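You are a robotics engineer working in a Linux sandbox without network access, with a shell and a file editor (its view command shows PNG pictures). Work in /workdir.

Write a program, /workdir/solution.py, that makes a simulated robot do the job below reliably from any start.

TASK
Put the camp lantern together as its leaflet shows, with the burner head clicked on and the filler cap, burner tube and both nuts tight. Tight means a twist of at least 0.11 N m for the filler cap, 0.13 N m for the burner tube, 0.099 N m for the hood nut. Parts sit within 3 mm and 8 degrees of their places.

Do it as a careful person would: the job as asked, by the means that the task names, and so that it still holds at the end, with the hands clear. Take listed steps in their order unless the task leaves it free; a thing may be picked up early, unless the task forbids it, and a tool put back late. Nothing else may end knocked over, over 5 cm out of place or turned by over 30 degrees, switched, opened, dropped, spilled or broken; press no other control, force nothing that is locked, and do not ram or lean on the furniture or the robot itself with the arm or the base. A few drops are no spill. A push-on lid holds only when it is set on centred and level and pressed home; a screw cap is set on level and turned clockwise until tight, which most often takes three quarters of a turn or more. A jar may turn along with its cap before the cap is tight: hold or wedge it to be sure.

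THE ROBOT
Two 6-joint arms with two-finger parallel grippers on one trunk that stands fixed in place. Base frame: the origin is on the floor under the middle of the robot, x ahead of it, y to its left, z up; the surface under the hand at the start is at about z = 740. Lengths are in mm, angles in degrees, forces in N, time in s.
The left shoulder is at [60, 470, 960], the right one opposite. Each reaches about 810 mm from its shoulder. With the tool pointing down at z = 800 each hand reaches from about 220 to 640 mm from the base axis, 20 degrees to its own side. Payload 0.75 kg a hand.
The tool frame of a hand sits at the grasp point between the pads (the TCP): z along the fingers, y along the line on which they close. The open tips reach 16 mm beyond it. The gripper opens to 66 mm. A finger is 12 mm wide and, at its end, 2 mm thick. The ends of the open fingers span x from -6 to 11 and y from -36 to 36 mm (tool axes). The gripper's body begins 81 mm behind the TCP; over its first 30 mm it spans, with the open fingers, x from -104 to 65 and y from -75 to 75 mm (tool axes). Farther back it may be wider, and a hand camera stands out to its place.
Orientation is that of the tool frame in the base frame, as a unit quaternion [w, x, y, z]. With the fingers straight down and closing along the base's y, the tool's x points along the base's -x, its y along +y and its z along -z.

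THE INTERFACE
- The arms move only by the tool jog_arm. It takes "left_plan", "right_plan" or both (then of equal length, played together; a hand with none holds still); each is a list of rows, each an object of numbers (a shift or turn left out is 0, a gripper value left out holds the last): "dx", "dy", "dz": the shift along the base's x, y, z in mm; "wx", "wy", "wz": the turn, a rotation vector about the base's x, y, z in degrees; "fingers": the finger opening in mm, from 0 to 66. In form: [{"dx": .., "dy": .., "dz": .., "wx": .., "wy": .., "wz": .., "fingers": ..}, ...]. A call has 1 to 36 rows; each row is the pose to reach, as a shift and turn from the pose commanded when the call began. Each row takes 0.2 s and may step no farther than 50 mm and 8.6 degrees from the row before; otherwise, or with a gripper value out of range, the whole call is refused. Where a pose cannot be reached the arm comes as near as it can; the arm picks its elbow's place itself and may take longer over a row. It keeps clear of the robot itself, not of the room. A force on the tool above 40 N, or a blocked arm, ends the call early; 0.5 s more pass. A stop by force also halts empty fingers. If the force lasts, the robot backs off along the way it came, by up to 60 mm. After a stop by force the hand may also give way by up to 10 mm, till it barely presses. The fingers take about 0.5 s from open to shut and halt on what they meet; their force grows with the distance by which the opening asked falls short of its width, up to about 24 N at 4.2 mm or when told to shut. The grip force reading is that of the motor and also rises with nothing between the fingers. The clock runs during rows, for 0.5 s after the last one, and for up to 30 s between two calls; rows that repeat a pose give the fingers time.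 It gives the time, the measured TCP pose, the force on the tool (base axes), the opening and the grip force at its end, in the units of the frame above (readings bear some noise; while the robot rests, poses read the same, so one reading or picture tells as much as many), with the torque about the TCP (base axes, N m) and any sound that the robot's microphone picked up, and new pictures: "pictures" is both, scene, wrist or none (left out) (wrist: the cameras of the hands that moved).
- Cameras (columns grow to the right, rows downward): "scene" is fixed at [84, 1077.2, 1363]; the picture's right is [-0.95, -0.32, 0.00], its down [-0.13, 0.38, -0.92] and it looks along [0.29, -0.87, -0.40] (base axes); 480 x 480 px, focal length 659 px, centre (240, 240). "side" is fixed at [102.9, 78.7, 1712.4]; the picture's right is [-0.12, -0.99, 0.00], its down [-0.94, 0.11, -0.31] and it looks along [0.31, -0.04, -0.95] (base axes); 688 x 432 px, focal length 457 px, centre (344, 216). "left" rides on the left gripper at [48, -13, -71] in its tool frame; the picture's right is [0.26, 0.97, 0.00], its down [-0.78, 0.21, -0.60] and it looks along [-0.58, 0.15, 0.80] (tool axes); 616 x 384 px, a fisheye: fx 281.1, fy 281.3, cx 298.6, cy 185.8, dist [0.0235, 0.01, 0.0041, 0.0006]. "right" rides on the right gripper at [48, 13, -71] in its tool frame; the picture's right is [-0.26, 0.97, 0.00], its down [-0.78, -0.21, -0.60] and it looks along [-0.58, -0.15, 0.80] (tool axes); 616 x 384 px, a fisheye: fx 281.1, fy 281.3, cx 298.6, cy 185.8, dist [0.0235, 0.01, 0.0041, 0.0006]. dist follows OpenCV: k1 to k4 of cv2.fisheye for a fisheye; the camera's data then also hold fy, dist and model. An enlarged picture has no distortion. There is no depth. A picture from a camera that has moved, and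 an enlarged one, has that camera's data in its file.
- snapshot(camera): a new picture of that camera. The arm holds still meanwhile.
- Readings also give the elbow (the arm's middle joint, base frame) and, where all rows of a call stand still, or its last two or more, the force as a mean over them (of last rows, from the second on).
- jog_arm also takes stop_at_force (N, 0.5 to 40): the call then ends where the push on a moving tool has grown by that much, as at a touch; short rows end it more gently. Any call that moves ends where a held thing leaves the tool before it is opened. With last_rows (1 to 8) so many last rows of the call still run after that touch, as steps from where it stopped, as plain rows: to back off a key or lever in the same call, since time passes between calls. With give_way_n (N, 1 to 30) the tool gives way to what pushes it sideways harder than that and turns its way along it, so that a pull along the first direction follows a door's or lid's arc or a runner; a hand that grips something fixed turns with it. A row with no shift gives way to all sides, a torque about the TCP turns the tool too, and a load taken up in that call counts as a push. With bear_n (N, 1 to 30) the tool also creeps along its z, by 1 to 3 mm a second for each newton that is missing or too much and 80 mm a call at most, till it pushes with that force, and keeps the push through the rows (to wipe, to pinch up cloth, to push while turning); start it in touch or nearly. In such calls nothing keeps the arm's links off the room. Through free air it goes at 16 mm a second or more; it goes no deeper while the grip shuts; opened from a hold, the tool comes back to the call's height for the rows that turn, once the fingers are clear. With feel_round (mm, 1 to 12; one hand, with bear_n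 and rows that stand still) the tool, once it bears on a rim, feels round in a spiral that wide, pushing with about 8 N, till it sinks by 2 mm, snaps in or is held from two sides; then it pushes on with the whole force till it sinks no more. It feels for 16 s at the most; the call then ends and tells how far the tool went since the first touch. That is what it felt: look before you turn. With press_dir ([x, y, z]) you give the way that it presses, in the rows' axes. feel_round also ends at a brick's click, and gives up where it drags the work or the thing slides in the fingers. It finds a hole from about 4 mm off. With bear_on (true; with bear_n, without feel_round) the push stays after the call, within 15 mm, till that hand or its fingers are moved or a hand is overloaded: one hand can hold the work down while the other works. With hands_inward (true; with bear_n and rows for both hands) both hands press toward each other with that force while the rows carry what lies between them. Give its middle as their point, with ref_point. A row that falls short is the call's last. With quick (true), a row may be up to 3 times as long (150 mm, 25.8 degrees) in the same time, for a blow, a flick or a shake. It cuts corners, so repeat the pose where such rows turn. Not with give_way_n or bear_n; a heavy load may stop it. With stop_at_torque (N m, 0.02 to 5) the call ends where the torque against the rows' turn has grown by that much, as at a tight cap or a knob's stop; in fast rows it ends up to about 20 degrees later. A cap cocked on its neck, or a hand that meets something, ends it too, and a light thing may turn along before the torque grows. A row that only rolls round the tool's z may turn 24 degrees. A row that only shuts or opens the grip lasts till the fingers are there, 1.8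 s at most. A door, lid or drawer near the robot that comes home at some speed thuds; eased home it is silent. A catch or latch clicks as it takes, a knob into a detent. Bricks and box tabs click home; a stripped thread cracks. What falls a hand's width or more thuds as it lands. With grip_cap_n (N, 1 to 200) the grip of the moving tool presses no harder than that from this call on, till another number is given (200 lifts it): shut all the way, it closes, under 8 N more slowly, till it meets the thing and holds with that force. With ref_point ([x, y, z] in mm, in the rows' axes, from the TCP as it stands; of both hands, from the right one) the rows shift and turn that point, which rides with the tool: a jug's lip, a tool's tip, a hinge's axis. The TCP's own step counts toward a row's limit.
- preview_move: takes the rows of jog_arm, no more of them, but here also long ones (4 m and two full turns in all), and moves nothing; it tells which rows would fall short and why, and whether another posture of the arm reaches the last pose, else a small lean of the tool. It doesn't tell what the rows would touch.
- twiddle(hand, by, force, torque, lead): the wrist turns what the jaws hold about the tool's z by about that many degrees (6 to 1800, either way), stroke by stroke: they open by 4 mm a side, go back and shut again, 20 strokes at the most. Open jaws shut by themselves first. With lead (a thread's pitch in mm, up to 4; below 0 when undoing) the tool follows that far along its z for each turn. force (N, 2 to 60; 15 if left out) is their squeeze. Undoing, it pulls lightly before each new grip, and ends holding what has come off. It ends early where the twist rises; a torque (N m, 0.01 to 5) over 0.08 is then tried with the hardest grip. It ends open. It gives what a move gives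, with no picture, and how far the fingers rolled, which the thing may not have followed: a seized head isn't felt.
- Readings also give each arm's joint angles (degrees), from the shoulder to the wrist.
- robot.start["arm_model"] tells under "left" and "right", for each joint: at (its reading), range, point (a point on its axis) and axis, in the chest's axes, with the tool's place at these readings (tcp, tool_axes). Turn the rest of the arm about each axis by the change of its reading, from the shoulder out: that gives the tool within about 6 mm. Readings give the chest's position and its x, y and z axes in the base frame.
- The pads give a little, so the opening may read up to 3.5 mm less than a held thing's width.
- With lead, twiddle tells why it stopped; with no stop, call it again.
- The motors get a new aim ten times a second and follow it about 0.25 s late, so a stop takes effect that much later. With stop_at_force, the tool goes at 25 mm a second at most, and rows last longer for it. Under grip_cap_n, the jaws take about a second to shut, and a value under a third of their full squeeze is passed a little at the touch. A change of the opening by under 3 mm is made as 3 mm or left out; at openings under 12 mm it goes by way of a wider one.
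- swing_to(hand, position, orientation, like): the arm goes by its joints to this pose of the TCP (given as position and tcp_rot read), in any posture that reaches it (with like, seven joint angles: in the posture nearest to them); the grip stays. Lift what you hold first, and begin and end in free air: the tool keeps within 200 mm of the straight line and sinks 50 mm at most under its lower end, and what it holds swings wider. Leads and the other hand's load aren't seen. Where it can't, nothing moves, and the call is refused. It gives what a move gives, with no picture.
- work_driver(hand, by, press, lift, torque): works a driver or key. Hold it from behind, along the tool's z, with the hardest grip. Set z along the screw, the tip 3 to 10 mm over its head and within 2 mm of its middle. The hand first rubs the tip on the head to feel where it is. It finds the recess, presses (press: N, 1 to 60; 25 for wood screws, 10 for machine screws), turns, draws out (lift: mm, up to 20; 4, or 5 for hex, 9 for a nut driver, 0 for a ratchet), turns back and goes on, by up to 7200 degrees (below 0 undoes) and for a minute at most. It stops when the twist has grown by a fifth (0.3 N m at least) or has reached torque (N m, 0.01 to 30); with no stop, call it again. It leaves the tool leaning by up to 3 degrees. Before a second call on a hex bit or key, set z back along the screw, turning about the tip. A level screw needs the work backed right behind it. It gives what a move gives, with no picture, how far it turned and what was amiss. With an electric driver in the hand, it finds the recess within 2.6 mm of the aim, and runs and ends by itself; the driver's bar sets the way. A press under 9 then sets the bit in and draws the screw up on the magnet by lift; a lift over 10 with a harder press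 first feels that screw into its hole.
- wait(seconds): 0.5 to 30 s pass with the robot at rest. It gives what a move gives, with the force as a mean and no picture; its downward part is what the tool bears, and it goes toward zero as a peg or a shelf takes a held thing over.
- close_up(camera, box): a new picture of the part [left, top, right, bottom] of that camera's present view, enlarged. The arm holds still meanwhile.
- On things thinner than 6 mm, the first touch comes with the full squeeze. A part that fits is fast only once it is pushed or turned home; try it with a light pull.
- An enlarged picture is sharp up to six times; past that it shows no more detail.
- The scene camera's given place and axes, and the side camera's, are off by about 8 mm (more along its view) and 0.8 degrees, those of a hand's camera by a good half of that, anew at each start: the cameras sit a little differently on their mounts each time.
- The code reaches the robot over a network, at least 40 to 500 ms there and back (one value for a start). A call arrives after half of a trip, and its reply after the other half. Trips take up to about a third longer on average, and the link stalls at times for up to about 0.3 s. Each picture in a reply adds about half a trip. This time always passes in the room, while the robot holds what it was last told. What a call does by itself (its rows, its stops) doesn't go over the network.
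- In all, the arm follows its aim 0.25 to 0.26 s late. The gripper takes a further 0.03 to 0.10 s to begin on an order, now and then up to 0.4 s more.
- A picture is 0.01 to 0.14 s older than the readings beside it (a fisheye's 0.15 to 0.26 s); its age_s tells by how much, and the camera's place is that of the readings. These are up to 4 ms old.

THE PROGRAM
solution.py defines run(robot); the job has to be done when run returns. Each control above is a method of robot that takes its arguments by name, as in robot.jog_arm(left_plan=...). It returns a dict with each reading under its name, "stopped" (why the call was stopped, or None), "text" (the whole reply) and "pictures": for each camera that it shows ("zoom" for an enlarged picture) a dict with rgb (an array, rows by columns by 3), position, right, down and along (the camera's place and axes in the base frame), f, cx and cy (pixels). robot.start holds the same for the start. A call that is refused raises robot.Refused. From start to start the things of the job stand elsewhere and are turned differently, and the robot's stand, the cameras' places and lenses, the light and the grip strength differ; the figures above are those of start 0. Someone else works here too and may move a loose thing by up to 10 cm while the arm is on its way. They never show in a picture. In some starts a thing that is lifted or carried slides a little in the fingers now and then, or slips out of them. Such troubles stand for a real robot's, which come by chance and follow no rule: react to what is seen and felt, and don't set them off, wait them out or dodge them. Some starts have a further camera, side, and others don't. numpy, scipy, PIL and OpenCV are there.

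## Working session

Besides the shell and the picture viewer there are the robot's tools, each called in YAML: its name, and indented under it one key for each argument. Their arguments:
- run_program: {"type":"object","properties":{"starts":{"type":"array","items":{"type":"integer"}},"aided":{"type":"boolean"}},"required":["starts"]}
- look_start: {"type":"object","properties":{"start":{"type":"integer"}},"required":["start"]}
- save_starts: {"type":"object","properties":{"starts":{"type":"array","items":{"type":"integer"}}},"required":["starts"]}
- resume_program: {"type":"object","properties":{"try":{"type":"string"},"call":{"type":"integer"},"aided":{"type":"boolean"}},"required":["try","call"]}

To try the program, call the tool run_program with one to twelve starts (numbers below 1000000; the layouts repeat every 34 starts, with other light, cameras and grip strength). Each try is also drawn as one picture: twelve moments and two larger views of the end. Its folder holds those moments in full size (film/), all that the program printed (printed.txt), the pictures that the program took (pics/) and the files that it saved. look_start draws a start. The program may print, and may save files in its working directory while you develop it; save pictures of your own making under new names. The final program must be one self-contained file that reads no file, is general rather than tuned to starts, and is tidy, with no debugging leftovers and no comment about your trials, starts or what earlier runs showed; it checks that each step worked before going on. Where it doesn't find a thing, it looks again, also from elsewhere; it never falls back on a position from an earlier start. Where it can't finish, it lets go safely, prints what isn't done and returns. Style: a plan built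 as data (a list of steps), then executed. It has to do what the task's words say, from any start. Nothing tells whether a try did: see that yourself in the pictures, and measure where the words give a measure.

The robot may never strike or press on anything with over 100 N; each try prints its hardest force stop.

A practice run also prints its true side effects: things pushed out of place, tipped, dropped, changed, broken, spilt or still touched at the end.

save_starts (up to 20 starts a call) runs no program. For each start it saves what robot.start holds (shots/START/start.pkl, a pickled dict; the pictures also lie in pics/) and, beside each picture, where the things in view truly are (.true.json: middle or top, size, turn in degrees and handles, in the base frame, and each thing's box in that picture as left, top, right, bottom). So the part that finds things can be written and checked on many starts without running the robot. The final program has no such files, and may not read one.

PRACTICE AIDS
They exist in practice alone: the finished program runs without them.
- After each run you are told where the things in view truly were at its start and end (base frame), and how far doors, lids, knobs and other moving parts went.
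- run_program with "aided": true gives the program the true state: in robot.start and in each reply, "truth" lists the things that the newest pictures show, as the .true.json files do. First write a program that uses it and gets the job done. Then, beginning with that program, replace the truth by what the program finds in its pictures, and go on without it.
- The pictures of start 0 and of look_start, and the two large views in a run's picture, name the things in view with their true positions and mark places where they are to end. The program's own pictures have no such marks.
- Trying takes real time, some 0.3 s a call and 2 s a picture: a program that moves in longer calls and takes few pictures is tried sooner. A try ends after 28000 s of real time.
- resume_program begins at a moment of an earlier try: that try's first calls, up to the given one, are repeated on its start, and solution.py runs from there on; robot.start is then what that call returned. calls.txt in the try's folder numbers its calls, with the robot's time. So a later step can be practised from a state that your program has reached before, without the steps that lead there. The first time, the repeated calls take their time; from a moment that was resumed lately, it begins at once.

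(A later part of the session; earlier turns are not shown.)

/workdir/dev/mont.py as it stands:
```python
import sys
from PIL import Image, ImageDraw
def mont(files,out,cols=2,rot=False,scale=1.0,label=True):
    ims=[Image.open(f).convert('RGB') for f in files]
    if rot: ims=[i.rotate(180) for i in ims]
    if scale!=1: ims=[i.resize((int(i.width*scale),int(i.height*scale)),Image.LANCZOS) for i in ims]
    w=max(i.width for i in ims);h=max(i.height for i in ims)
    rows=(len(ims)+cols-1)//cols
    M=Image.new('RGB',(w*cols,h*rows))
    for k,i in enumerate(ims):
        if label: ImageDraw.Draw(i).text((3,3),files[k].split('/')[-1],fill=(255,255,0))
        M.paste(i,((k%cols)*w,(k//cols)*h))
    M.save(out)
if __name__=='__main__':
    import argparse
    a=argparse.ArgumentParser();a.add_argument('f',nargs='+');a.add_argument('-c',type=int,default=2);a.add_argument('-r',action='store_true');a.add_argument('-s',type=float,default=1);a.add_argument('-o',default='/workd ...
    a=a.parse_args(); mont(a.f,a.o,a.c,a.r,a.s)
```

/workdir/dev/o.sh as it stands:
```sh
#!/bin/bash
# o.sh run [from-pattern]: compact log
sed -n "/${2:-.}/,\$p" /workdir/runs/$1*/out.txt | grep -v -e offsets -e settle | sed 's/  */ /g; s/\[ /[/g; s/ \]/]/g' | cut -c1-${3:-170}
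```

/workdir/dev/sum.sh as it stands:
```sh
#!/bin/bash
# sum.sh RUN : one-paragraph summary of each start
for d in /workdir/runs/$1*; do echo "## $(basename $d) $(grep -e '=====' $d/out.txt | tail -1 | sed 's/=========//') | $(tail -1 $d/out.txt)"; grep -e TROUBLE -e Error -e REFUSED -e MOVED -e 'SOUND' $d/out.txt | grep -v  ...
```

run_program:
  starts: [100,101,102,103,104,105,106,107,108,109]

```text
start 100: the program ran to its end; ended at 2433 s after 1595 calls; force stops 0; side effects: lantern nut1 is still touched; picture: runs/037_start100/film.png
truly, at the start (base frame, mm): pump plunger middle [479.0, 322.0, 770.0], turned -88.0 degrees; slotted collar middle [698.0, 268.0, 754.0], turned -81.0 degrees; lantern frame middle [439.0, -11.0, 782.0], turned -96.0 degrees; hard mantle middle [644.0, 166.0, 754.0], turned -128.0 degrees; glass globe middle [428.0, -153.0, 774.0], turned -126.0 degrees; lantern hood middle [594.0, -84.0, 748.0], turned -69.0 degrees; filler cap middle [480.0, 264.0, 774.0], turned -88.0 degrees; burner tube middle [482.0, 206.0, 781.0], turned -88.0 degrees; burner head middle [558.0, 208.0, 774.0], turned -88.0 degrees; hood nut middle [555.0, 324.0, 777.0], turned -88.0 degrees; hood nut middle [556.0, 266.0, 777.0], turned -88.0 degrees; lantern tank middle [573.0, 50.0, 789.0], turned -90.0 degrees; drilled parts block middle [518.0, 265.0, 757.0], turned -88.0 degrees; friction plate middle [510.0, -388.0, 754.0], turned -76.0 degrees
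truly, at the end (base frame, mm): pump plunger middle [350.0, 97.0, 786.0], turned -168.0 degrees; slotted collar middle [331.0, 60.0, 806.0], turned -158.0 degrees; lantern frame middle [330.0, 60.0, 862.0], turned -121.0 degrees; hard mantle middle [331.0, 61.0, 867.0], turned -38.0 degrees; glass globe middle [330.0, 59.0, 857.0], turned -118.0 degrees; lantern hood middle [335.0, 62.0, 907.0], turned -115.0 degrees; filler cap middle [311.0, 24.0, 800.0], turned -178.0 degrees; burner tube middle [330.0, 60.0, 842.0], turned 166.0 degrees; burner head middle [330.0, 60.0, 857.0], turned -176.0 degrees; hood nut middle [349.0, 92.0, 903.0], turned 33.0 degrees; hood nut middle [264.0, 382.0, 993.0], turned -81.0 degrees; friction plate middle [510.0, -388.0, 754.0], turned -76.0 degrees; long plate rest middle [510.0, -460.0, 746.0], turned -90.0 degrees; drilled parts block middle [517.0, 266.0, 757.0], turned -88.0 degrees; friction plate middle [510.0, -532.0, 754.0], turned -90.0 degrees; lantern tank middle [324.0, 63.0, 789.0], turned -118.0 degrees
put on the collar: collar
screw on the first nut: the nut 1 does not get tight
screw on the second nut: tank
screw on the second nut: tank
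screw on the second nut: tank
screw on the second nut: the nut 2 does not go in
Not done: screw on the second nut

start 101: the program ran to its end; ended at 1580 s after 930 calls; force stops 0; side effects: none; picture: runs/037_start101/film.png
truly, at the start (base frame, mm): pump plunger middle [461.0, 238.0, 770.0], turned -80.0 degrees; slotted collar middle [669.0, 189.0, 754.0], turned -118.0 degrees; lantern frame middle [391.0, -11.0, 782.0], turned -77.0 degrees; hard mantle middle [697.0, 116.0, 754.0], turned -76.0 degrees; glass globe middle [529.0, -281.0, 774.0], turned -70.0 degrees; lantern hood middle [640.0, -225.0, 748.0], turned -100.0 degrees; filler cap middle [471.0, 181.0, 774.0], turned -80.0 degrees; burner tube middle [481.0, 123.0, 781.0], turned -80.0 degrees; burner head middle [556.0, 137.0, 774.0], turned -80.0 degrees; hood nut middle [536.0, 251.0, 777.0], turned -80.0 degrees; hood nut middle [546.0, 194.0, 777.0], turned -80.0 degrees; lantern tank middle [573.0, 0.0, 789.0], turned -90.0 degrees; drilled parts block middle [508.0, 187.0, 757.0], turned -80.0 degrees
truly, at the end (base frame, mm): pump plunger middle [299.0, 110.0, 786.0], turned -142.0 degrees; slotted collar middle [284.0, 72.0, 806.0], turned -10.0 degrees; lantern frame middle [284.0, 72.0, 862.0], turned -112.0 degrees; hard mantle middle [697.0, 116.0, 754.0], turned -76.0 degrees; glass globe middle [529.0, -281.0, 774.0], turned -70.0 degrees; lantern hood middle [640.0, -225.0, 748.0], turned -100.0 degrees; filler cap middle [270.0, 34.0, 800.0], turned -156.0 degrees; burner tube middle [284.0, 72.0, 842.0], turned -165.0 degrees; burner head middle [284.0, 72.0, 857.0], turned -143.0 degrees; hood nut middle [536.0, 251.0, 777.0], turned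 -80.0 degrees; hood nut middle [546.0, 194.0, 777.0], turned -80.0 degrees; friction plate middle [510.0, -438.0, 754.0], turned -76.0 degrees; long plate rest middle [510.0, -510.0, 746.0], turned -90.0 degrees; lantern tank middle [278.0, 75.0, 789.0], turned -111.0 degrees; drilled parts block middle [508.0, 187.0, 757.0], turned -80.0 degrees; friction plate middle [510.0, -582.0, 754.0], turned -90.0 degrees
put on the mantle: no hand can bring the mantle near
put on the mantle: no hand can bring the mantle near
put on the mantle: no hand can bring the mantle near
put on the mantle: no hand can bring the mantle near
Not done: put on the mantle; put on the globe; put on the hood; screw on the first nut; screw on the second nut

start 102: the program ran to its end; ended at 2692 s after 1546 calls; force stops 0; side effects: none; picture: runs/037_start102/film.png
truly, at the start (base frame, mm): pump plunger middle [329.0, 154.0, 770.0], turned -85.0 degrees; slotted collar middle [589.0, 296.0, 754.0], turned -55.0 degrees; lantern frame middle [396.0, -55.0, 782.0], turned -89.0 degrees; hard mantle middle [624.0, 164.0, 754.0], turned -100.0 degrees; glass globe middle [542.0, -259.0, 774.0], turned -75.0 degrees; lantern hood middle [574.0, -118.0, 748.0], turned -76.0 degrees; filler cap middle [333.0, 96.0, 774.0], turned -85.0 degrees; burner tube middle [338.0, 38.0, 781.0], turned -85.0 degrees; burner head middle [414.0, 44.0, 774.0], turned -85.0 degrees; hood nut middle [404.0, 160.0, 777.0], turned -85.0 degrees; hood nut middle [409.0, 102.0, 777.0], turned -85.0 degrees; friction plate middle [460.0, -388.0, 754.0], turned -76.0 degrees; lantern tank middle [523.0, 50.0, 789.0], turned -90.0 degrees; drilled parts block middle [371.0, 99.0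, 757.0], turned -85.0 degrees; long plate rest middle [460.0, -460.0, 746.0], turned -90.0 degrees; friction plate middle [605.0, -388.0, 754.0], turned -62.0 degrees
truly, at the end (base frame, mm): pump plunger middle [494.0, 301.0, 786.0], turned 12.0 degrees; slotted collar middle [480.0, 263.0, 806.0], turned -138.0 degrees; lantern frame middle [480.0, 263.0, 862.0], turned -114.0 degrees; hard mantle middle [480.0, 263.0, 867.0], turned -11.0 degrees; glass globe middle [479.0, 262.0, 857.0], turned -46.0 degrees; lantern hood middle [467.0, 282.0, 907.0], turned -149.0 degrees; filler cap middle [464.0, 225.0, 800.0], turned -143.0 degrees; burner tube middle [480.0, 263.0, 842.0], turned -158.0 degrees; burner head middle [480.0, 263.0, 857.0], turned -151.0 degrees; hood nut middle [495.0, 297.0, 903.0], turned 2.0 degrees; hood nut middle [409.0, 102.0, 777.0], turned -85.0 degrees; friction plate middle [460.0, -388.0, 754.0], turned -76.0 degrees; long plate rest middle [460.0, -460.0, 746.0], turned -90.0 degrees; lantern tank middle [473.0, 266.0, 789.0], turned -112.0 degrees; friction plate middle [460.0, -532.0, 754.0], turned -90.0 degrees; drilled parts block middle [371.0, 99.0, 757.0], turned -85.0 degrees
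screw on the first nut: the fingers closed to 0 mm on the nut 1
screw on the first nut: the nut 1 does not get tight
screw on the first nut: the nut 1 does not get tight
screw on the first nut: tank
Not done: screw on the first nut; screw on the second nut

start 103: the program ran to its end; ended at 1818 s after 1099 calls; force stops 0; side effects: lantern hood is still touched; picture: runs/037_start103/film.png
truly, at the start (base frame, mm): pump plunger middle [414.0, 252.0, 770.0], turned -123.0 degrees; slotted collar middle [618.0, 252.0, 754.0], turned -97.0 degrees; lantern frame middle [461.0, -133.0, 782.0], turned -63.0 degrees; hard mantle middle [558.0, 97.0, 754.0], turned -71.0 degrees; glass globe middle [596.0, -284.0, 774.0], turned -98.0 degrees; lantern hood middle [589.0, -169.0, 748.0], turned -103.0 degrees; filler cap middle [383.0, 203.0, 774.0], turned -123.0 degrees; burner tube middle [352.0, 154.0, 781.0], turned -123.0 degrees; burner head middle [416.0, 113.0, 774.0], turned -123.0 degrees; hood nut middle [478.0, 211.0, 777.0], turned -123.0 degrees; hood nut middle [447.0, 162.0, 777.0], turned -123.0 degrees; drilled parts block middle [415.0, 183.0, 757.0], turned -123.0 degrees; lantern tank middle [523.0, 0.0, 789.0], turned -90.0 degrees; friction plate middle [460.0, -438.0, 754.0], turned -76.0 degrees
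truly, at the end (base frame, mm): pump plunger middle [306.0, 82.0, 786.0], turned 178.0 degrees; slotted collar middle [291.0, 44.0, 806.0], turned -149.0 degrees; lantern frame middle [291.0, 44.0, 862.0], turned -112.0 degrees; hard mantle middle [291.0, 43.0, 867.0], turned -143.0 degrees; glass globe middle [292.0, 44.0, 857.0], turned -51.0 degrees; lantern hood middle [270.0, -383.0, 1002.0], turned -64.0 degrees; filler cap middle [275.0, 6.0, 800.0], turned 165.0 degrees; burner tube middle [291.0, 44.0, 842.0], turned -165.0 degrees; burner head middle [291.0, 44.0, 857.0], turned 169.0 degrees; hood nut middle [478.0, 211.0, 777.0], turned -123.0 degrees; hood nut middle [447.0, 162.0, 777.0], turned -123.0 degrees; friction plate middle [460.0, -438.0, 754.0], turned -76.0 degrees; long plate rest middle [460.0, -510.0, 746.0], turned -90.0 degrees; drilled parts block middle [415.0, 183.0, 757.0], turned -123.0 degrees; friction plate middle [460.0, -582.0, 754.0], turned -90.0 degrees; lantern tank middle [285.0, 46.0, 789.0], turned -112.0 degrees
put on the hood: the hood does not go in
put on the hood: the hood does not go in
put on the hood: the hood does not go in
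put on the hood: the hood does not go in
Not done: put on the hood; screw on the first nut; screw on the second nut

start 104: the program ran to its end; ended at 1668 s after 1160 calls; force stops 0; side effects: lantern hood is still touched; picture: runs/037_start104/film.png
truly, at the start (base frame, mm): pump plunger middle [499.0, 300.0, 770.0], turned -79.0 degrees; slotted collar middle [699.0, 298.0, 754.0], turned -90.0 degrees; lantern frame middle [419.0, -30.0, 782.0], turned -108.0 degrees; hard mantle middle [656.0, 146.0, 754.0], turned -84.0 degrees; glass globe middle [440.0, -189.0, 774.0], turned -115.0 degrees; lantern hood middle [564.0, -106.0, 748.0], turned -74.0 degrees; filler cap middle [510.0, 243.0, 774.0], turned -79.0 degrees; burner tube middle [520.0, 186.0, 781.0], turned -79.0 degrees; burner head middle [595.0, 200.0, 774.0], turned -79.0 degrees; hood nut middle [574.0, 314.0, 777.0], turned -79.0 degrees; hood nut middle [584.0, 257.0, 777.0], turned -79.0 degrees; drilled parts block middle [547.0, 250.0, 757.0], turned -79.0 degrees; lantern tank middle [573.0, 50.0, 789.0], turned -90.0 degrees
truly, at the end (base frame, mm): pump plunger middle [337.0, 85.0, 786.0], turned -172.0 degrees; slotted collar middle [321.0, 48.0, 806.0], turned -9.0 degrees; lantern frame middle [320.0, 48.0, 862.0], turned -114.0 degrees; hard mantle middle [321.0, 48.0, 867.0], turned -166.0 degrees; glass globe middle [320.0, 48.0, 857.0], turned -80.0 degrees; lantern hood middle [268.0, -383.0, 1001.0], turned -68.0 degrees; filler cap middle [304.0, 10.0, 800.0], turned -164.0 degrees; burner tube middle [321.0, 48.0, 842.0], turned -180.0 degrees; burner head middle [321.0, 48.0, 857.0], turned -172.0 degrees; hood nut middle [571.0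, 316.0, 777.0], turned -79.0 degrees; hood nut middle [582.0, 259.0, 777.0], turned -79.0 degrees; friction plate middle [510.0, -388.0, 754.0], turned -76.0 degrees; long plate rest middle [510.0, -460.0, 746.0], turned -90.0 degrees; friction plate middle [510.0, -532.0, 754.0], turned -90.0 degrees; drilled parts block middle [545.0, 251.0, 757.0], turned -79.0 degrees; lantern tank middle [314.0, 51.0, 789.0], turned -113.0 degrees
put on the hood: the hood does not go in
put on the hood: the hood does not go in
put on the hood: the hood does not go in
put on the hood: the hood does not go in
Not done: put on the hood; screw on the first nut; screw on the second nut

start 105: the program ran to its end; ended at 1099 s after 816 calls; force stops 0; side effects: none; picture: runs/037_start105/film.png
truly, at the start (base frame, mm): pump plunger middle [438.0, 267.0, 770.0], turned -60.0 degrees; slotted collar middle [688.0, 239.0, 754.0], turned -102.0 degrees; lantern frame middle [475.0, -75.0, 782.0], turned -93.0 degrees; hard mantle middle [693.0, 127.0, 754.0], turned -94.0 degrees; glass globe middle [513.0, -224.0, 774.0], turned -97.0 degrees; lantern hood middle [659.0, -143.0, 748.0], turned -78.0 degrees; filler cap middle [467.0, 217.0, 774.0], turned -60.0 degrees; burner tube middle [496.0, 167.0, 781.0], turned -60.0 degrees; burner head middle [562.0, 206.0, 774.0], turned -60.0 degrees; hood nut middle [503.0, 306.0, 777.0], turned -60.0 degrees; hood nut middle [533.0, 256.0, 777.0], turned -60.0 degrees; lantern tank middle [573.0, 50.0, 789.0], turned -90.0 degrees; drilled parts block middle [500.0, 236.0, 757.0], turned -60.0 degrees; friction plate middle [510.0, -388.0, 754.0], turned -76.0 degrees
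truly, at the end (base frame, mm): pump plunger middle [320.0, 93.0, 786.0], turned -126.0 degrees; slotted collar middle [303.0, 56.0, 806.0], turned -173.0 degrees; lantern frame middle [304.0, 56.0, 862.0], turned -115.0 degrees; hard mantle middle [693.0, 127.0, 754.0], turned -94.0 degrees; glass globe middle [513.0, -224.0, 774.0], turned -97.0 degrees; lantern hood middle [659.0, -143.0, 748.0], turned -78.0 degrees; filler cap middle [287.0, 19.0, 800.0], turned -126.0 degrees; burner tube middle [304.0, 56.0, 842.0], turned -149.0 degrees; burner head middle [304.0, 56.0, 857.0], turned -134.0 degrees; hood nut middle [503.0, 306.0, 777.0], turned -60.0 degrees; hood nut middle [533.0, 256.0, 777.0], turned -60.0 degrees; friction plate middle [510.0, -388.0, 754.0], turned -76.0 degrees; long plate rest middle [510.0, -460.0, 746.0], turned -90.0 degrees; drilled parts block middle [500.0, 237.0, 757.0], turned -60.0 degrees; friction plate middle [510.0, -532.0, 754.0], turned -90.0 degrees; lantern tank middle [298.0, 59.0, 789.0], turned -114.0 degrees
put on the mantle: no hand can bring the mantle near
put on the mantle: no hand can bring the mantle near
put on the mantle: no hand can bring the mantle near
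put on the mantle: no hand can bring the mantle near
Not done: put on the mantle; put on the globe; put on the hood; screw on the first nut; screw on the second nut

start 106: the program ran to its end; ended at 2757 s after 1936 calls; force stops 0; side effects: none; picture: runs/037_start106/film.png
truly, at the start (base frame, mm): pump plunger middle [468.0, 253.0, 770.0], turned -87.0 degrees; slotted collar middle [647.0, 252.0, 754.0], turned -99.0 degrees; lantern frame middle [376.0, -31.0, 782.0], turned -89.0 degrees; hard mantle middle [639.0, 89.0, 754.0], turned -65.0 degrees; glass globe middle [470.0, -167.0, 774.0], turned -124.0 degrees; lantern hood middle [600.0, -214.0, 748.0], turned -108.0 degrees; filler cap middle [471.0, 195.0, 774.0], turned -87.0 degrees; burner tube middle [475.0, 137.0, 781.0], turned -87.0 degrees; burner head middle [550.0, 142.0, 774.0], turned -87.0 degrees; hood nut middle [543.0, 257.0, 777.0], turned -87.0 degrees; hood nut middle [547.0, 199.0, 777.0], turned -87.0 degrees; lantern tank middle [523.0, 0.0, 789.0], turned -90.0 degrees; drilled parts block middle [509.0, 197.0, 757.0], turned -87.0 degrees
truly, at the end (base frame, mm): pump plunger middle [350.0, 104.0, 786.0], turned 179.0 degrees; slotted collar middle [318.0, 78.0, 806.0], turned 170.0 degrees; lantern frame middle [318.0, 78.0, 862.0], turned -145.0 degrees; hard mantle middle [318.0, 78.0, 867.0], turned 22.0 degrees; glass globe middle [317.0, 78.0, 857.0], turned -115.0 degrees; lantern hood middle [327.0, 74.0, 907.0], turned -132.0 degrees; filler cap middle [286.0, 53.0, 800.0], turned 168.0 degrees; burner tube middle [318.0, 78.0, 842.0], turned 147.0 degrees; burner head middle [318.0, 78.0, 857.0], turned -173.0 degrees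; hood nut middle [348.0, 99.0, 903.0], turned 20.0 degrees; hood nut middle [340.0, 112.0, 899.0], turned 152.0 degrees; friction plate middle [460.0, -438.0, 754.0], turned -76.0 degrees; long plate rest middle [460.0, -510.0, 746.0], turned -90.0 degrees; friction plate middle [460.0, -582.0, 754.0], turned -90.0 degrees; lantern tank middle [314.0, 83.0, 789.0], turned -141.0 degrees; drilled parts block middle [510.0, 197.0, 757.0], turned -87.0 degrees
screw on the burner tube: the tube does not get tight
screw on the first nut: the nut 1 does not get tight
screw on the first nut: the nut 1 does not get tight
screw on the second nut: the fingers closed to 0 mm on the nut 2
screw on the second nut: tank
screw on the second nut: tank
screw on the second nut: tank
Not done: screw on the second nut

start 107: the program ran to its end; ended at 646 s after 398 calls; force stops 0; side effects: none; picture: runs/037_start107/film.png
truly, at the start (base frame, mm): pump plunger middle [300.0, 172.0, 770.0], turned -75.0 degrees; slotted collar middle [536.0, 215.0, 754.0], turned -100.0 degrees; lantern frame middle [354.0, -78.0, 782.0], turned -65.0 degrees; hard mantle middle [527.0, 123.0, 754.0], turned -97.0 degrees; glass globe middle [487.0, -188.0, 774.0], turned -115.0 degrees; lantern hood middle [612.0, -207.0, 748.0], turned -109.0 degrees; filler cap middle [315.0, 116.0, 774.0], turned -75.0 degrees; burner tube middle [330.0, 60.0, 781.0], turned -75.0 degrees; burner head middle [403.0, 80.0, 774.0], turned -75.0 degrees; hood nut middle [373.0, 192.0, 777.0], turned -75.0 degrees; hood nut middle [388.0, 136.0, 777.0], turned -75.0 degrees; drilled parts block middle [351.0, 126.0, 757.0], turned -75.0 degrees; lantern tank middle [523.0, 0.0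, 789.0], turned -90.0 degrees; friction plate middle [460.0, -438.0, 754.0], turned -76.0 degrees
truly, at the end (base frame, mm): pump plunger middle [543.0, 292.0, 786.0], turned -110.0 degrees; slotted collar middle [368.0, 264.0, 767.0], turned -35.0 degrees; lantern frame middle [354.0, -78.0, 782.0], turned -65.0 degrees; hard mantle middle [527.0, 123.0, 754.0], turned -97.0 degrees; glass globe middle [487.0, -188.0, 774.0], turned -115.0 degrees; lantern hood middle [612.0, -207.0, 748.0], turned -109.0 degrees; filler cap middle [515.0, 216.0, 800.0], turned -120.0 degrees; burner tube middle [330.0, 60.0, 781.0], turned -75.0 degrees; burner head middle [403.0, 80.0, 774.0], turned -75.0 degrees; hood nut middle [373.0, 192.0, 777.0], turned -75.0 degrees; hood nut middle [388.0, 136.0, 777.0], turned -75.0 degrees; lantern tank middle [523.0, 256.0, 789.0], turned -110.0 degrees; drilled parts block middle [351.0, 126.0, 757.0], turned -75.0 degrees; friction plate middle [460.0, -438.0, 754.0], turned -76.0 degrees; long plate rest middle [460.0, -510.0, 746.0], turned -90.0 degrees; friction plate middle [460.0, -582.0, 754.0], turned -90.0 degrees
put on the collar: stopped in row 8 (left hand): the held thing left the tool; the commanded pose is now the measured one
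ene.at(name), scene.points(name)
                 ~~~~~~~~^^^^^^
  File "solution.py", line 993, in at
    return self.loose[base] @ self.on(base, name)
           ~~~~~~~~~~^^^^^^
KeyError: 'collar'

start 108: the program ran to its end; ended at 2336 s after 1553 calls; force stops 0; side effects: none; picture: runs/037_start108/film.png
truly, at the start (base frame, mm): pump plunger middle [312.0, 221.0, 770.0], turned -95.0 degrees; slotted collar middle [587.0, 315.0, 754.0], turned -120.0 degrees; lantern frame middle [443.0, -105.0, 782.0], turned -88.0 degrees; hard mantle middle [579.0, 192.0, 754.0], turned -129.0 degrees; glass globe middle [451.0, -211.0, 774.0], turned -91.0 degrees; lantern hood middle [593.0, -134.0, 748.0], turned -65.0 degrees; filler cap middle [307.0, 163.0, 774.0], turned -95.0 degrees; burner tube middle [303.0, 106.0, 781.0], turned -95.0 degrees; burner head middle [378.0, 99.0, 774.0], turned -95.0 degrees; hood nut middle [388.0, 215.0, 777.0], turned -95.0 degrees; hood nut middle [383.0, 157.0, 777.0], turned -95.0 degrees; drilled parts block middle [345.0, 160.0, 757.0], turned -95.0 degrees; lantern tank middle [523.0, 50.0, 789.0], turned -90.0 degrees
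truly, at the end (base frame, mm): pump plunger middle [360.0, -14.0, 786.0], turned 163.0 degrees; slotted collar middle [320.0, -26.0, 806.0], turned 105.0 degrees; lantern frame middle [321.0, -26.0, 862.0], turned -165.0 degrees; hard mantle middle [321.0, -26.0, 867.0], turned 96.0 degrees; glass globe middle [320.0, -26.0, 857.0], turned -86.0 degrees; lantern hood middle [327.0, -28.0, 909.0], turned 21.0 degrees; filler cap middle [282.0, -37.0, 800.0], turned 156.0 degrees; burner tube middle [321.0, -26.0, 842.0], turned 138.0 degrees; burner head middle [321.0, -26.0, 857.0], turned 137.0 degrees; hood nut middle [357.0, -16.0, 903.0], turned -74.0 degrees; hood nut middle [382.0, 158.0, 777.0], turned -95.0 degrees; friction plate middle [460.0, -388.0, 754.0], turned -76.0 degrees; long plate rest middle [460.0, -460.0, 746.0], turned -90.0 degrees; drilled parts block middle [344.0, 161.0, 757.0], turned -95.0 degrees; friction plate middle [460.0, -532.0, 754.0], turned -90.0 degrees; friction plate middle [605.0, -388.0, 754.0], turned -62.0 degrees
screw on the first nut: the nut 1 does not get tight
screw on the first nut: the nut 1 does not get tight
screw on the first nut: tank
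screw on the first nut: tank
Not done: screw on the first nut; screw on the second nut

start 109: the program ran to its end; ended at 1357 s after 990 calls; force stops 0; side effects: none; picture: runs/037_start109/film.png
truly, at the start (base frame, mm): pump plunger middle [449.0, 227.0, 770.0], turned -75.0 degrees; slotted collar middle [638.0, 187.0, 754.0], turned -109.0 degrees; lantern frame middle [470.0, -151.0, 782.0], turned -96.0 degrees; hard mantle middle [619.0, 40.0, 754.0], turned -70.0 degrees; glass globe middle [522.0, -295.0, 774.0], turned -100.0 degrees; lantern hood middle [612.0, -182.0, 748.0], turned -88.0 degrees; filler cap middle [464.0, 171.0, 774.0], turned -75.0 degrees; burner tube middle [479.0, 115.0, 781.0], turned -75.0 degrees; burner head middle [552.0, 134.0, 774.0], turned -75.0 degrees; hood nut middle [523.0, 246.0, 777.0], turned -75.0 degrees; hood nut middle [538.0, 190.0, 777.0], turned -75.0 degrees; drilled parts block middle [501.0, 180.0, 757.0], turned -75.0 degrees; lantern tank middle [523.0, 0.0, 789.0], turned -90.0 degrees; friction plate middle [460.0, -438.0, 754.0], turned -76.0 degrees; friction plate middle [605.0, -438.0, 754.0], turned -62.0 degrees; long plate rest middle [460.0, -510.0, 746.0], turned -90.0 degrees
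truly, at the end (base frame, mm): pump plunger middle [329.0, 88.0, 786.0], turned -134.0 degrees; slotted collar middle [312.0, 51.0, 806.0], turned -14.0 degrees; lantern frame middle [312.0, 51.0, 862.0], turned -115.0 degrees; hard mantle middle [312.0, 51.0, 867.0], turned -155.0 degrees; glass globe middle [312.0, 51.0, 857.0], turned -57.0 degrees; lantern hood middle [313.0, 48.0, 905.0], turned -119.0 degrees; filler cap middle [295.0, 14.0, 800.0], turned -154.0 degrees; burner tube middle [312.0, 51.0, 842.0], turned -174.0 degrees; burner head middle [312.0, 51.0, 857.0], turned -148.0 degrees; hood nut middle [523.0, 246.0, 777.0], turned -75.0 degrees; hood nut middle [537.0, 190.0, 777.0], turned -75.0 degrees; friction plate middle [460.0, -438.0, 754.0], turned -76.0 degrees; long plate rest middle [460.0, -510.0, 746.0], turned -90.0 degrees; friction plate middle [460.0, -582.0, 754.0], turned -90.0 degrees; drilled parts block middle [501.0, 181.0, 757.0], turned -75.0 degrees; lantern tank middle [306.0, 54.0, 789.0], turned -114.0 degrees
put on the hood: the hood does not sit in its place
put on the hood: the hood does not sit in its place
put on the hood: the hood does not sit in its place
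put on the hood: the hood does not sit in its place
Not done: put on the hood; screw on the first nut; screw on the second nut
```

```bash
cd /workdir; dev/sum.sh 037
```

```text
## 037_start100 [1446 2165s]  screw on the second nut | [1595 2432s] END
342 Lost('collar') | see_again < reach_for < take < _take2 < fetch 
1319 Trouble('the nut 1 does not get tight') | screw 
1469 Lost('tank') | see_again < set_on 
1496 Lost('tank') | see_again < set_on 
1523 Lost('tank') | see_again < set_on 
## 037_start101 [917 1555s]  put on the mantle | [930 1580s] END
917 Trouble('no hand can bring the mantle near') | bring_near < fetch 
921 Trouble('no hand can bring the mantle near') | bring_near < fetch 
925 Trouble('no hand can bring the mantle near') | bring_near < fetch 
## 037_start102 [1042 1792s]  screw on the first nut | [1546 2691s] END
907 MOVED globe right [265. -65.]
996 MOVED hood right [285. -95.]
1109 Trouble('the fingers closed to 0 mm on the nut 1') | close_on < regrip < screw 
1357 Trouble('the nut 1 does not get tight') | screw 
1486 Trouble('the nut 1 does not get tight') | screw 
## 037_start103 [879 1499s]  put on the hood | [1099 1818s] END
944 Trouble('the hood does not go in') | set_on 
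995 Trouble('the hood does not go in') | set_on 
1046 Trouble('the hood does not go in') | set_on 
## 037_start104 [936 1392s]  put on the hood | [1160 1668s] END
1008 Trouble('the hood does not go in') | set_on 
1059 Trouble('the hood does not go in') | set_on 
1109 Trouble('the hood does not go in') | set_on 
## 037_start105 [803 1079s]  put on the mantle | [816 1099s] END
803 Trouble('no hand can bring the mantle near') | bring_near < fetch 
807 Trouble('no hand can bring the mantle near') | bring_near < fetch 
811 Trouble('no hand can bring the mantle near') | bring_near < fetch 
## 037_start106 [1806 2536s]  screw on the second nut | [1936 2757s] END
82 MOVED frame right [330. -115.]
1032 Trouble('the tube does not get tight') | screw 
1625 Trouble('the nut 1 does not get tight') | screw 
1763 Trouble('the nut 1 does not get tight') | screw 
1870 Trouble('the fingers closed to 0 mm on the nut 2') | close_on < regrip < screw 
1881 Lost('tank') | see_again < see_again < reach_for < turning_hand < screw 
1908 Lost('tank') | see_again < see_again < reach_for < turning_hand < screw 
## 037_start107 [378 610s]  put on the collar | [398 646s] END
82 MOVED collar left [405. 285.]
394 Trouble('stopped in row 8 (left hand): the held thing left the tool') | send < follow < fly < travel < set_on 
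KeyError: 'collar'
## 037_start108 [1030 1511s]  screw on the first nut | [1553 2336s] END
85 MOVED frame right [320. -195.]
1346 Trouble('the nut 1 does not get tight') | screw 
1485 Trouble('the nut 1 does not get tight') | screw 
1525 Lost('tank') | see_seat < check 
## 037_start109 [920 1263s]  put on the hood | [990 1357s] END
965 Trouble('the hood does not sit in its place') | check 
973 Trouble('the hood does not sit in its place') | check 
981 Trouble('the hood does not sit in its place') | check 
```

```bash
cd /workdir; for s in 103 109 100; do echo "## $s"; dev/o.sh 037_start$s '=== put on the hood' 130 | sed '/TROUBLE\|first nut/q' | grep -v -e 'grip [0-9]' -e CHECK | sed 's/^\[\([0-9]*\) [0-9]*s\]/\1/; s/step.*//; s/share//' | awk '/ to /{n++; if(n>14) next} {print}'; done; grep -h 'SEAT frame' runs/037*/out.txt | cut -c1-110
```

```text
## 103
879 ========= put on the hood
879 take hood right lean 10 at [574.46 -183.64]
883 look hood  0.65 n 440 at [588.19 -171.49 739.72] 31.0 
886 look hood  0.66 n 504 at [589.2 -170.86 740.17] 18.0 
889 look hood  0.65 n 510 at [589.14 -170.38 739.95] 17.3 
892 alight [0. -0.2 -0.7] [-0.1 -0.4 -0.1]
896 look held hood  0.63 n 413 at [590.41 -169.48 762.58] 17.4 
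896 held hood [1.93 -0.23 20.1] [-9.75 0.3 -56.46]
900 look tank  0.79 n 182 at [289.33 45.81 739.85] -22.7 
902 look held hood  0.59 n 407 at [292.88 44.14 932.09] 157.4 
902 held hood [2.1 -0.43 20.13] [-9.82 0.35 -56.45]
905 look tank  0.88 n 137 at [289.61 44.63 739.99] -23.1 
907 to 169.0 -> 169.2 [-1. 0.4] tilt [0.2 0.1] Fz 0.9
908 to 167.7 -> 168.1 [-0.4 0.8] tilt [0.1 0.] Fz 2.9
909 to 166.4 -> 166.1 [0.3 -0.8] tilt [0.3 0.2] Fz 1.6
910 to 165.1 -> 165.5 [0.4 -0.9] tilt [0.4 0.2] Fz 3.0
911 to 163.8 -> 165.4 [0.6 -0.4] tilt [0.4 0.1] Fz 5.4
912 to 162.5 -> 165.3 [1. 0.4] tilt [0.1 0.] Fz 7.7
913 to 161.2 -> 165.3 [1. 0.4] tilt [0.1 0.] Fz 9.1
914 to 159.9 -> 165.3 [0.9 0.4] tilt [0.1 0.] Fz 6.8
915 to 159.5 -> 165.3 [0. -0.4] tilt [0.4 0.2] Fz 4.4
916 to 159.5 -> 165.3 [-0.5 -0.8] tilt [0.6 0.4] Fz 1.4
917 to 159.5 -> 165.3 [-1.4 0.1] tilt [0.4 0.2] Fz 10.0
918 to 159.5 -> 165.3 [-1.4 0.2] tilt [0.4 0.2] Fz 4.1
919 to 159.5 -> 165.4 [-0.1 -0.1] tilt [0.3 -0.] Fz 7.8
920 to 159.5 -> 165.3 [0.2 0.9] tilt [0.3 -0.2] Fz 11.5
944 TROUBLE Trouble('the hood does not go in') | set_on < carry_out
## 109
920 ========= put on the hood
920 take hood right lean 20 at [610.6 -185.05]
924 look hood  0.81 n 318 at [609.58 -182.52 738.95] 1.9 
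927 look hood  0.77 n 519 at [610.89 -182.74 739.53] 2.4 
930 alight [0.2 0.2 0.2] [0.2 -0.2 0.2]
934 look held hood  0.78 n 381 at [612.4 -181.11 760.85] 3.2 
934 held hood [2.7 -0.19 17.79] [-19.95 0.03 -53.71]
937 look tank  0.63 n 52 at [312.72 47.98 739.99] -26.3 
939 look held hood  0.86 n 379 at [311.53 52.31 931.81] -26.3 
939 held hood [2.89 -0.16 17.9] [-20.06 -0.03 -53.67]
942 look tank  0.65 n 23 at [312.37 48.63 740.91] -25.3 
944 to 169.3 -> 170.2 [0.6 -0.7] tilt [-0.1 0.4] Fz -1.7
945 to 168.0 -> 167.3 [0.4 -0.8] tilt [-0.1 0.6] Fz -0.8
946 to 166.7 -> 167.0 [0.6 0.9] tilt [-0.2 0.2] Fz 1.9
947 to 165.4 -> 166.5 [0.2 0.5] tilt [-0.1 0.5] Fz 0.3
948 to 164.1 -> 166.2 [-0.1 0.2] tilt [-0. 0.6] Fz 3.5
949 to 162.8 -> 165.9 [-0.1 0.2] tilt [-0. 0.6] Fz 4.7
950 to 161.5 -> 165.1 [-0.8 -0.] tilt [0.1 0.7] Fz 1.6
951 to 160.2 -> 164.8 [-0.8 0.1] tilt [0.1 0.7] Fz 3.1
952 to 158.9 -> 163.7 [-0.9 0.] tilt [0.2 0.8] Fz 2.3
953 to 159.5 -> 161.2 [-1.2 -0.2] tilt [0.3 1.] Fz 2.0
955 to 159.4 -> 160.5 [-0.3 0.5] tilt [-0.1 -0.3] Fz 7.3
956 to 158.1 -> 160.5 [-0.3 0.4] tilt [-0.1 -0.3] Fz 8.4
957 to 156.8 -> 159.3 [-0.4 -0.5] tilt [-0.1 -0.1] Fz 5.1
958 to 155.5 -> 159.2 [-0.5 -0.7] tilt [-0. -0.1] Fz 3.7
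963 look tank  0.44 n 73 at [314.77 47.38 740.8] -29.7 
965 look seat hood  0.31 n 415 at [314.36 47.89 900.73] -30.5 
965 SEAT hood [-0.23 0.6 9.73] tilt [0.33 -1.52] yaw -0.8  0.31
965 TROUBLE Trouble('the hood does not sit in its place') | check < carry_out
## 100
985 ========= put on the hood
985 take hood right lean 30 at [588.81 -88.27]
989 look hood  0.87 n 284 at [595.51 -85.74 737.69] 19.3 
992 look hood  0.90 n 539 at [597.59 -85.08 740.52] 19.7 
996 alight [0.5 -0.7 1.] [-0.1 -0.2 -0.2]
1000 look held hood  0.83 n 414 at [595.08 -85.28 754.94] 19.7 
1000 held hood [3.87 -0.08 17.44] [-28.68 0.58 -49.6]
1003 look tank  0.57 n 505 at [323.8 55.12 741.07] -19.8 
1005 look held hood  0.88 n 414 at [322.33 56.15 931.51] -21.2 
1005 held hood [3.84 -0.27 17.38] [-28.66 0.56 -49.61]
1008 look tank  0.58 n 470 at [324.67 52.04 740.02] -19.7 
1010 to 170.4 -> 169.4 [0.8 -1.1] tilt [0.1 0.] Fz 1.6
1011 to 169.1 -> 168.3 [0. -1.1] tilt [0.2 0.2] Fz -1.9
1012 to 167.8 -> 167.3 [-0.1 0.9] tilt [0.1 -0.1] Fz 1.3
1013 to 166.5 -> 166.2 [-0.3 0.1] tilt [0.1 0.2] Fz 0.0
1014 to 165.2 -> 165.3 [-0.1 -0.1] tilt [0.1 0.2] Fz 2.2
1015 to 163.9 -> 164.9 [-0.2 -0.2] tilt [0.1 0.2] Fz 2.1
1016 to 162.6 -> 162.3 [-0.2 -0.5] tilt [0.3 0.6] Fz -0.4
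1017 to 161.3 -> 161.1 [-0.5 -0.1] tilt [0.3 0.6] Fz 0.7
1019 to 154.2 -> 153.0 [0.2 -0.8] tilt [-0.3 0.5] Fz 5.5
1020 to 152.7 -> 152.9 [0.2 -1.] tilt [-0.3 0.6] Fz 1.8
1021 to 151.4 -> 152.9 [0.1 -0.9] tilt [-0.3 0.6] Fz 1.9
1022 to 150.1 -> 151.3 [-0.5 0.] tilt [-0.2 0.5] Fz 5.2
1023 to 148.8 -> 151.2 [-0.4 0.1] tilt [-0.2 0.5] Fz 4.9
1024 to 147.5 -> 151.2 [0. 0.9] tilt [-0.1 0.3] Fz 7.4
1029 look tank  0.85 n 92 at [324.48 52.12 740.28] -20.2 
1031 look seat hood  0.86 n 428 at [324.78 52.24 890.99] -20.4 
1031 SEAT hood [0.23 -0.25 -0.01] tilt [0. -0.02] yaw -0.3  0.86
1031 ========= screw on the first nut
[453 670s] SEAT frame [ 0.12 -0.19  0.25] tilt [ 0.13 -0.19] yaw -0.3 share 0.85
[820 1206s] SEAT frame [-0.21  0.47  0.49] tilt [0.07 0.09] yaw -0.5 share 0.74
[478 838s] SEAT frame [-0.37  0.14  0.05] tilt [0.11 0.5 ] yaw 0.7 share 0.74
[855 1459s] SEAT frame [0.4  0.04 0.09] tilt [0.05 0.08] yaw -1.0 share 0.74
[405 698s] SEAT frame [ 0.25  0.49 -0.42] tilt [ 0.03 -0.25] yaw 0.2 share 0.74
[779 1325s] SEAT frame [ 0.2   0.11 -0.03] tilt [0.12 0.16] yaw -1.1 share 0.81
[394 684s] SEAT frame [ 0.39 -0.28  0.25] tilt [-0.11 -0.12] yaw -0.4 share 0.81
[726 1245s] SEAT frame [0.26 0.28 0.25] tilt [ 0.18 -0.17] yaw -0.6 share 0.79
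[415 631s] SEAT frame [-0.7  -0.26  0.03] tilt [ 0.12 -0.15] yaw -0.4 share 0.77
[772 1156s] SEAT frame [-0.23 -0.46  0.09] tilt [-0.09 -0.03] yaw -0.5 share 0.82
[404 548s] SEAT frame [-0.26 -0.24 -0.01] tilt [ 0.34 -0.02] yaw -1.8 share 0.78
[751 1015s] SEAT frame [0.03 0.12 0.24] tilt [-0.07 -0.02] yaw -0.4 share 0.78
[482 686s] SEAT frame [ 0.1  -0.03  0.03] tilt [0.36 0.3 ] yaw -3.1 share 0.80
[1115 1534s] SEAT frame [-0.08 -0.16  0.19] tilt [ 0.17 -0.09] yaw -3.6 share 0.78
[446 671s] SEAT frame [-0.16 -0.18 -0.35] tilt [0.54 0.42] yaw -0.6 share 0.82
[827 1215s] SEAT frame [ 0.14 -0.2   0.17] tilt [-0.03 -0.01] yaw -0.2 share 0.80
[430 594s] SEAT frame [-0.04 -0.44  0.08] tilt [0.4  0.43] yaw -0.0 share 0.77
[757 1048s] SEAT frame [-0.27 -0.25 -0.27] tilt [ 0.2  -0.15] yaw -0.3 share 0.80
```

```bash
cd /workdir/runs; python3 ../dev/mont.py 037_start103/v0902* 037_start103/v0905* 037_start103/v0944* 037_start109/v0937* 037_start109/v0942* 037_start109/v0965_seat* -c 3 -s 0.7
```

```text
(no output)
```

View /workdir/dev/m.png

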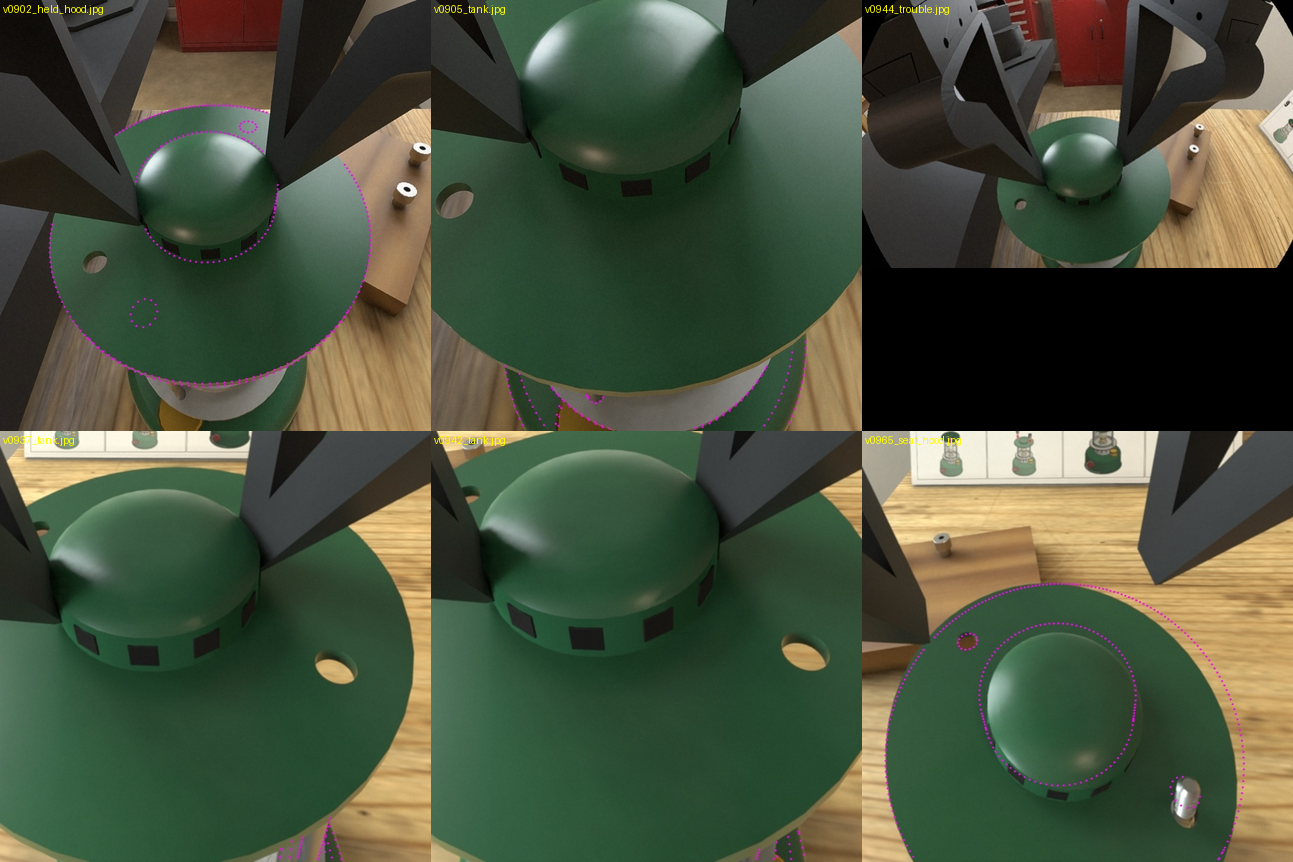

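```bash
cd /workdir; dev/o.sh 037_start100 '=== screw on the first' 130 | sed '/second nut/q' | grep -v -e 'grip [1-9]' -e CHECK -e alight -e untracked | sed 's/^\[\([0-9]*\) [0-9]*s\]/\1/; s/step.*//; s/share//; s/look tank  \([0-9.]*\) n/L \1/; s/turned //; s/twist //; s/tips //' | awk '/lag/{n++; if(n>16 && n%6) next} /grip 0/{next} {print}' | head -90 | paste - - | cut -c1-170
```

```text
1031 ========= screw on the first nut	1031 take nut 1 left lean 0 at [550.69 321.12]
1036 look block  0.69 n 312 at [516.98 261.53 738.35] 1.6 	1038 look nut 1  0.67 n 230 at [553.49 320.34 766.78] 1.8 
1041 look block  0.71 n 278 at [517.07 260.76 740.06] 1.9 	1043 look nut 1  0.70 n 227 at [553.13 319.8 766.69] 2.0 
1050 look held nut 1  0.81 n 161 at [552.05 320.05 789.43] 2.0 	1050 held nut 1 [-0.96 0.37 16.07] [-0.1 -0.28 -57.3]
1053 L 0.79 763 at [316.06 47.12 741.22] -19.2 	1055 look held nut 1  0.84 n 159 at [338.01 86.98 925.51] -90.2 
1055 held nut 1 [-0.91 0.36 15.98] [-0.25 -0.49 -57.3]	1058 L 0.77 869 at [314.47 49.42 740.19] -19.1 
1060 to 168.5 -> 168.2 [0.2 -0.] tilt [-0.1 -0.1] Fz 2.5	1061 to 167.2 -> 167.8 [0.1 0.2] tilt [-0.1 -0.1] Fz 2.9
1062 to 165.9 -> 166.8 [0.7 -0.4] tilt [-0.1 -0.1] Fz 1.4	1063 to 164.6 -> 164.7 [-1.4 0.4] tilt [0.5 -0.4] Fz 0.6
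1064 to 163.3 -> 164.1 [-0.5 0.7] tilt [0.4 -0.4] Fz 1.9	1065 to 162.0 -> 162.2 [0.7 -0.8] tilt [0.3 -0.1] Fz 1.6
1066 to 160.7 -> 160.3 [0.4 0.] tilt [0.7 -0.4] Fz 0.6	1067 to 159.0 -> 159.3 [-0. -0.2] tilt [0.7 -0.4] Fz 2.2
1068 to 157.7 -> 158.3 [0. -0.] tilt [0.8 -0.6] Fz 3.5	1069 to 156.4 -> 158.2 [0.1 0.1] tilt [0.8 -0.6] Fz 3.7
1070 to 155.1 -> 158.2 [0.1 0.1] tilt [0.8 -0.6] Fz 9.6	1071 to 153.8 -> 158.2 [0.1 0.1] tilt [0.8 -0.6] Fz 3.7
1072 to 152.5 -> 158.1 [0.2 0.1] tilt [0.7 -0.6] Fz 9.4	1076 L 0.62 647 at [314.81 50.9 739.84] -20.1 
1083 110 0.05 lag 0.73 Fz 2.9 [-0.01 0.06 13.8]	1087 L 0.68 640 at [316.18 51.36 739.98] -21.6 
1092 220 0.06 lag 0.72 Fz 0.1 [-1.31 0.34 16.34]	1096 L 0.71 672 at [316.69 51.13 739.91] -20.6 
1102 330 0.05 lag 0.55 Fz -0.3 [-1.74 0.79 14.22]	1106 L 0.72 661 at [316.94 52.16 740.01] -19.4 
1111 440 0.05 lag 1.22 Fz 0.6 [-0.42 0.57 14.88]	1115 L 0.73 654 at [316.88 51.99 740.06] -19.5 
1120 550 0.05 lag 0.81 Fz 0.8 [-1.85 -0.25 12.07]	1124 L 0.72 651 at [317.31 51.76 740.11] -19.6 
1129 660 0.08 lag 1.01 Fz 1.6 [-1.96 0.36 15.52]	1133 L 0.74 657 at [317.35 51.92 739.91] -19.4 
1140 770 0.05 lag 0.78 Fz 0.4 [-1.07 0.73 15.1]	1144 L 0.76 656 at [317.71 52.32 739.93] -19.4 
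1147 880 0.05 lag 0.84 Fz 2.4 [-1.26 0.24 12.85]	1151 L 0.73 653 at [318.34 52.26 740.11] -20.0 
1156 990 0.07 lag 0.46 Fz 2.4 [-1.58 0.44 15.16]	1160 L 0.73 642 at [318.97 52.92 740.07] -21.2 
1167 1100 0.06 lag 0.63 Fz 0.1 [-1.23 0.43 13.57]	1171 L 0.70 647 at [319.91 54.06 740.12] -20.9 
1177 1210 0.05 lag 0.74 Fz 3.2 [-1.26 0.24 13.81]	1181 L 0.72 633 at [320.52 54.69 740.1] -22.2 
1190 1310 0.06 lag 0.28 Fz -0.5 [-2.48 -0.02 13.07]	1191 1320 0.06 lag 0.33 Fz 5.9 [-2.52 0.13 13.02]
1195 L 0.69 644 at [320.89 55.59 740.13] -21.8 	1201 1332 -0.00 lag 1.17 Fz 10.1 [-0.23 -0.46 13.8]
1202 1344 0.06 lag 0.87 Fz 7.5 [-0.21 -0.59 13.74]	1203 1356 0.06 lag 0.70 Fz 10.6 [-0.52 -1.06 14.04]
1205 1380 0.04 lag 0.86 Fz 14.1 [-0.56 -1.05 14.05]	1213 L 0.68 644 at [321.41 55.58 740.06] -22.0 
1219 1452 0.05 lag 0.43 Fz 4.8 [-0.77 0.27 16.08]	1225 1524 0.05 lag 0.25 Fz 7.6 [-0.21 0.28 15.87]
1230 L 0.70 644 at [321.57 55.4 740.04] -22.9 	1237 1596 0.02 lag 0.61 Fz 9.5 [-0.79 -0.6 12.85]
1245 L 0.68 625 at [322.17 55.46 740.09] -23.6 	1253 1668 0.05 lag 0.12 Fz 7.3 [-0.46 -0.86 13.42]
1259 1740 0.06 lag 0.39 Fz 10.0 [-1.09 -0.57 12.87]	1264 L 0.67 636 at [322.55 55.89 740.08] -24.6 
1273 1812 0.01 lag 0.02 Fz 9.1 [-0.41 -0.59 15.3]	1281 L 0.68 635 at [322.61 55.55 739.98] -24.5 
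1284 1884 0.01 lag 0.13 Fz 6.5 [-0.09 -0.49 13.03]	1290 1956 0.02 lag 0.12 Fz 15.8 [0.21 -0.52 12.66]
1295 L 0.69 604 at [323.23 55.68 739.96] -26.2 	1304 2028 0.00 lag 0.84 Fz 10.5 [0.02 0.11 13.85]
1312 L 0.72 634 at [323.75 56.01 739.85] -27.0 	1318 2100 0.04 lag -0.05 Fz 6.1 [-0.62 0.39 15.89]
1319 TROUBLE Trouble('the nut 1 does not get tight') | screw < carry_out	1319 left nut 1 gap 14.2 at [340.54 89.96 926.02]
1327 L 0.61 807 at [323.05 53.53 740.11] -26.6 	1330 L 0.61 908 at [323.29 54.46 740.] -27.0 
1337 L 0.70 656 at [323.98 56.5 739.89] -27.5 	1346 1460 0.08 lag 0.60 Fz 6.6 [-0.21 0.08 13.61]
1354 L 0.70 640 at [324.46 56.11 740.04] -28.3 	1362 1532 0.01 lag 0.68 Fz 3.7 [-0.62 -0.47 14.66]
1368 1604 0.02 lag 0.91 Fz 6.7 [-0.56 -0.2 14.33]	1373 L 0.61 635 at [324.9 55.95 739.94] -28.6 
1382 1676 0.08 lag 0.76 Fz 5.6 [-1.34 0.07 11.8]	1390 L 0.63 626 at [324.71 56.69 739.89] -28.4 
1400 1748 0.03 lag 0.75 Fz 7.3 [1.25 -0.98 11.93]	1406 1813 0.06 lag 0.44 Fz 16.5 [1.55 -0.07 11.47]
1412 L 0.63 635 at [327.49 57.59 739.97] -31.2 	1421 1882 0.05 lag 1.00 Fz 9.5 [-0.18 -0.02 10.55]
1430 L 0.61 625 at [327.58 57.6 740.] -29.8 	1435 1954 0.02 lag 0.75 Fz 4.2 [0.4 0.15 15.28]
```

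```bash
cd /workdir/runs/037_start100; ls v1[0-4]*.jpg | tr '\n' ' '
```

```text
v1000_held_hood.jpg v1003_tank.jpg v1005_held_hood.jpg v1008_tank.jpg v1029_tank.jpg v1031_seat_hood.jpg v1036_block.jpg v1038_nut_1.jpg v1041_block.jpg v1043_nut_1.jpg v1050_held_nut_1.jpg v1053_tank.jpg v1055_held_nut_1.jpg v1058_tank.jpg v1076_tank.jpg v1087_tank.jpg v1096_tank.jpg v1106_tank.jpg v1115_tank.jpg v1124_tank.jpg v1133_tank.jpg v1144_tank.jpg v1151_tank.jpg v1160_tank.jpg v1171_tank.jpg v1181_tank.jpg v1195_tank.jpg v1213_tank.jpg v1230_tank.jpg v1245_tank.jpg v1264_tank.jpg v1281_tank.jpg v1295_tank.jpg v1312_tank.jpg v1319_trouble.jpg v1327_tank.jpg v1330_tank.jpg v1337_tank.jpg v1354_tank.jpg v1373_tank.jpg v1390_tank.jpg v1412_tank.jpg v1430_tank.jpg v1444_tank.jpg v1446_seat_nut_1.jpg v1450_block.jpg v1452_nut_2.jpg v1455_block.jpg v1457_nut_2.jpg v1464_held_nut_2.jpg v1467_tank.jpg v1469_tank.jpg v1469_trouble.jpg v1481_tank.jpg v1487_tank.jpg v1489_tank.jpg v1491_tank.jpg v1494_tank.jpg v1496_tank.jpg v1496_trouble.jpg 
```

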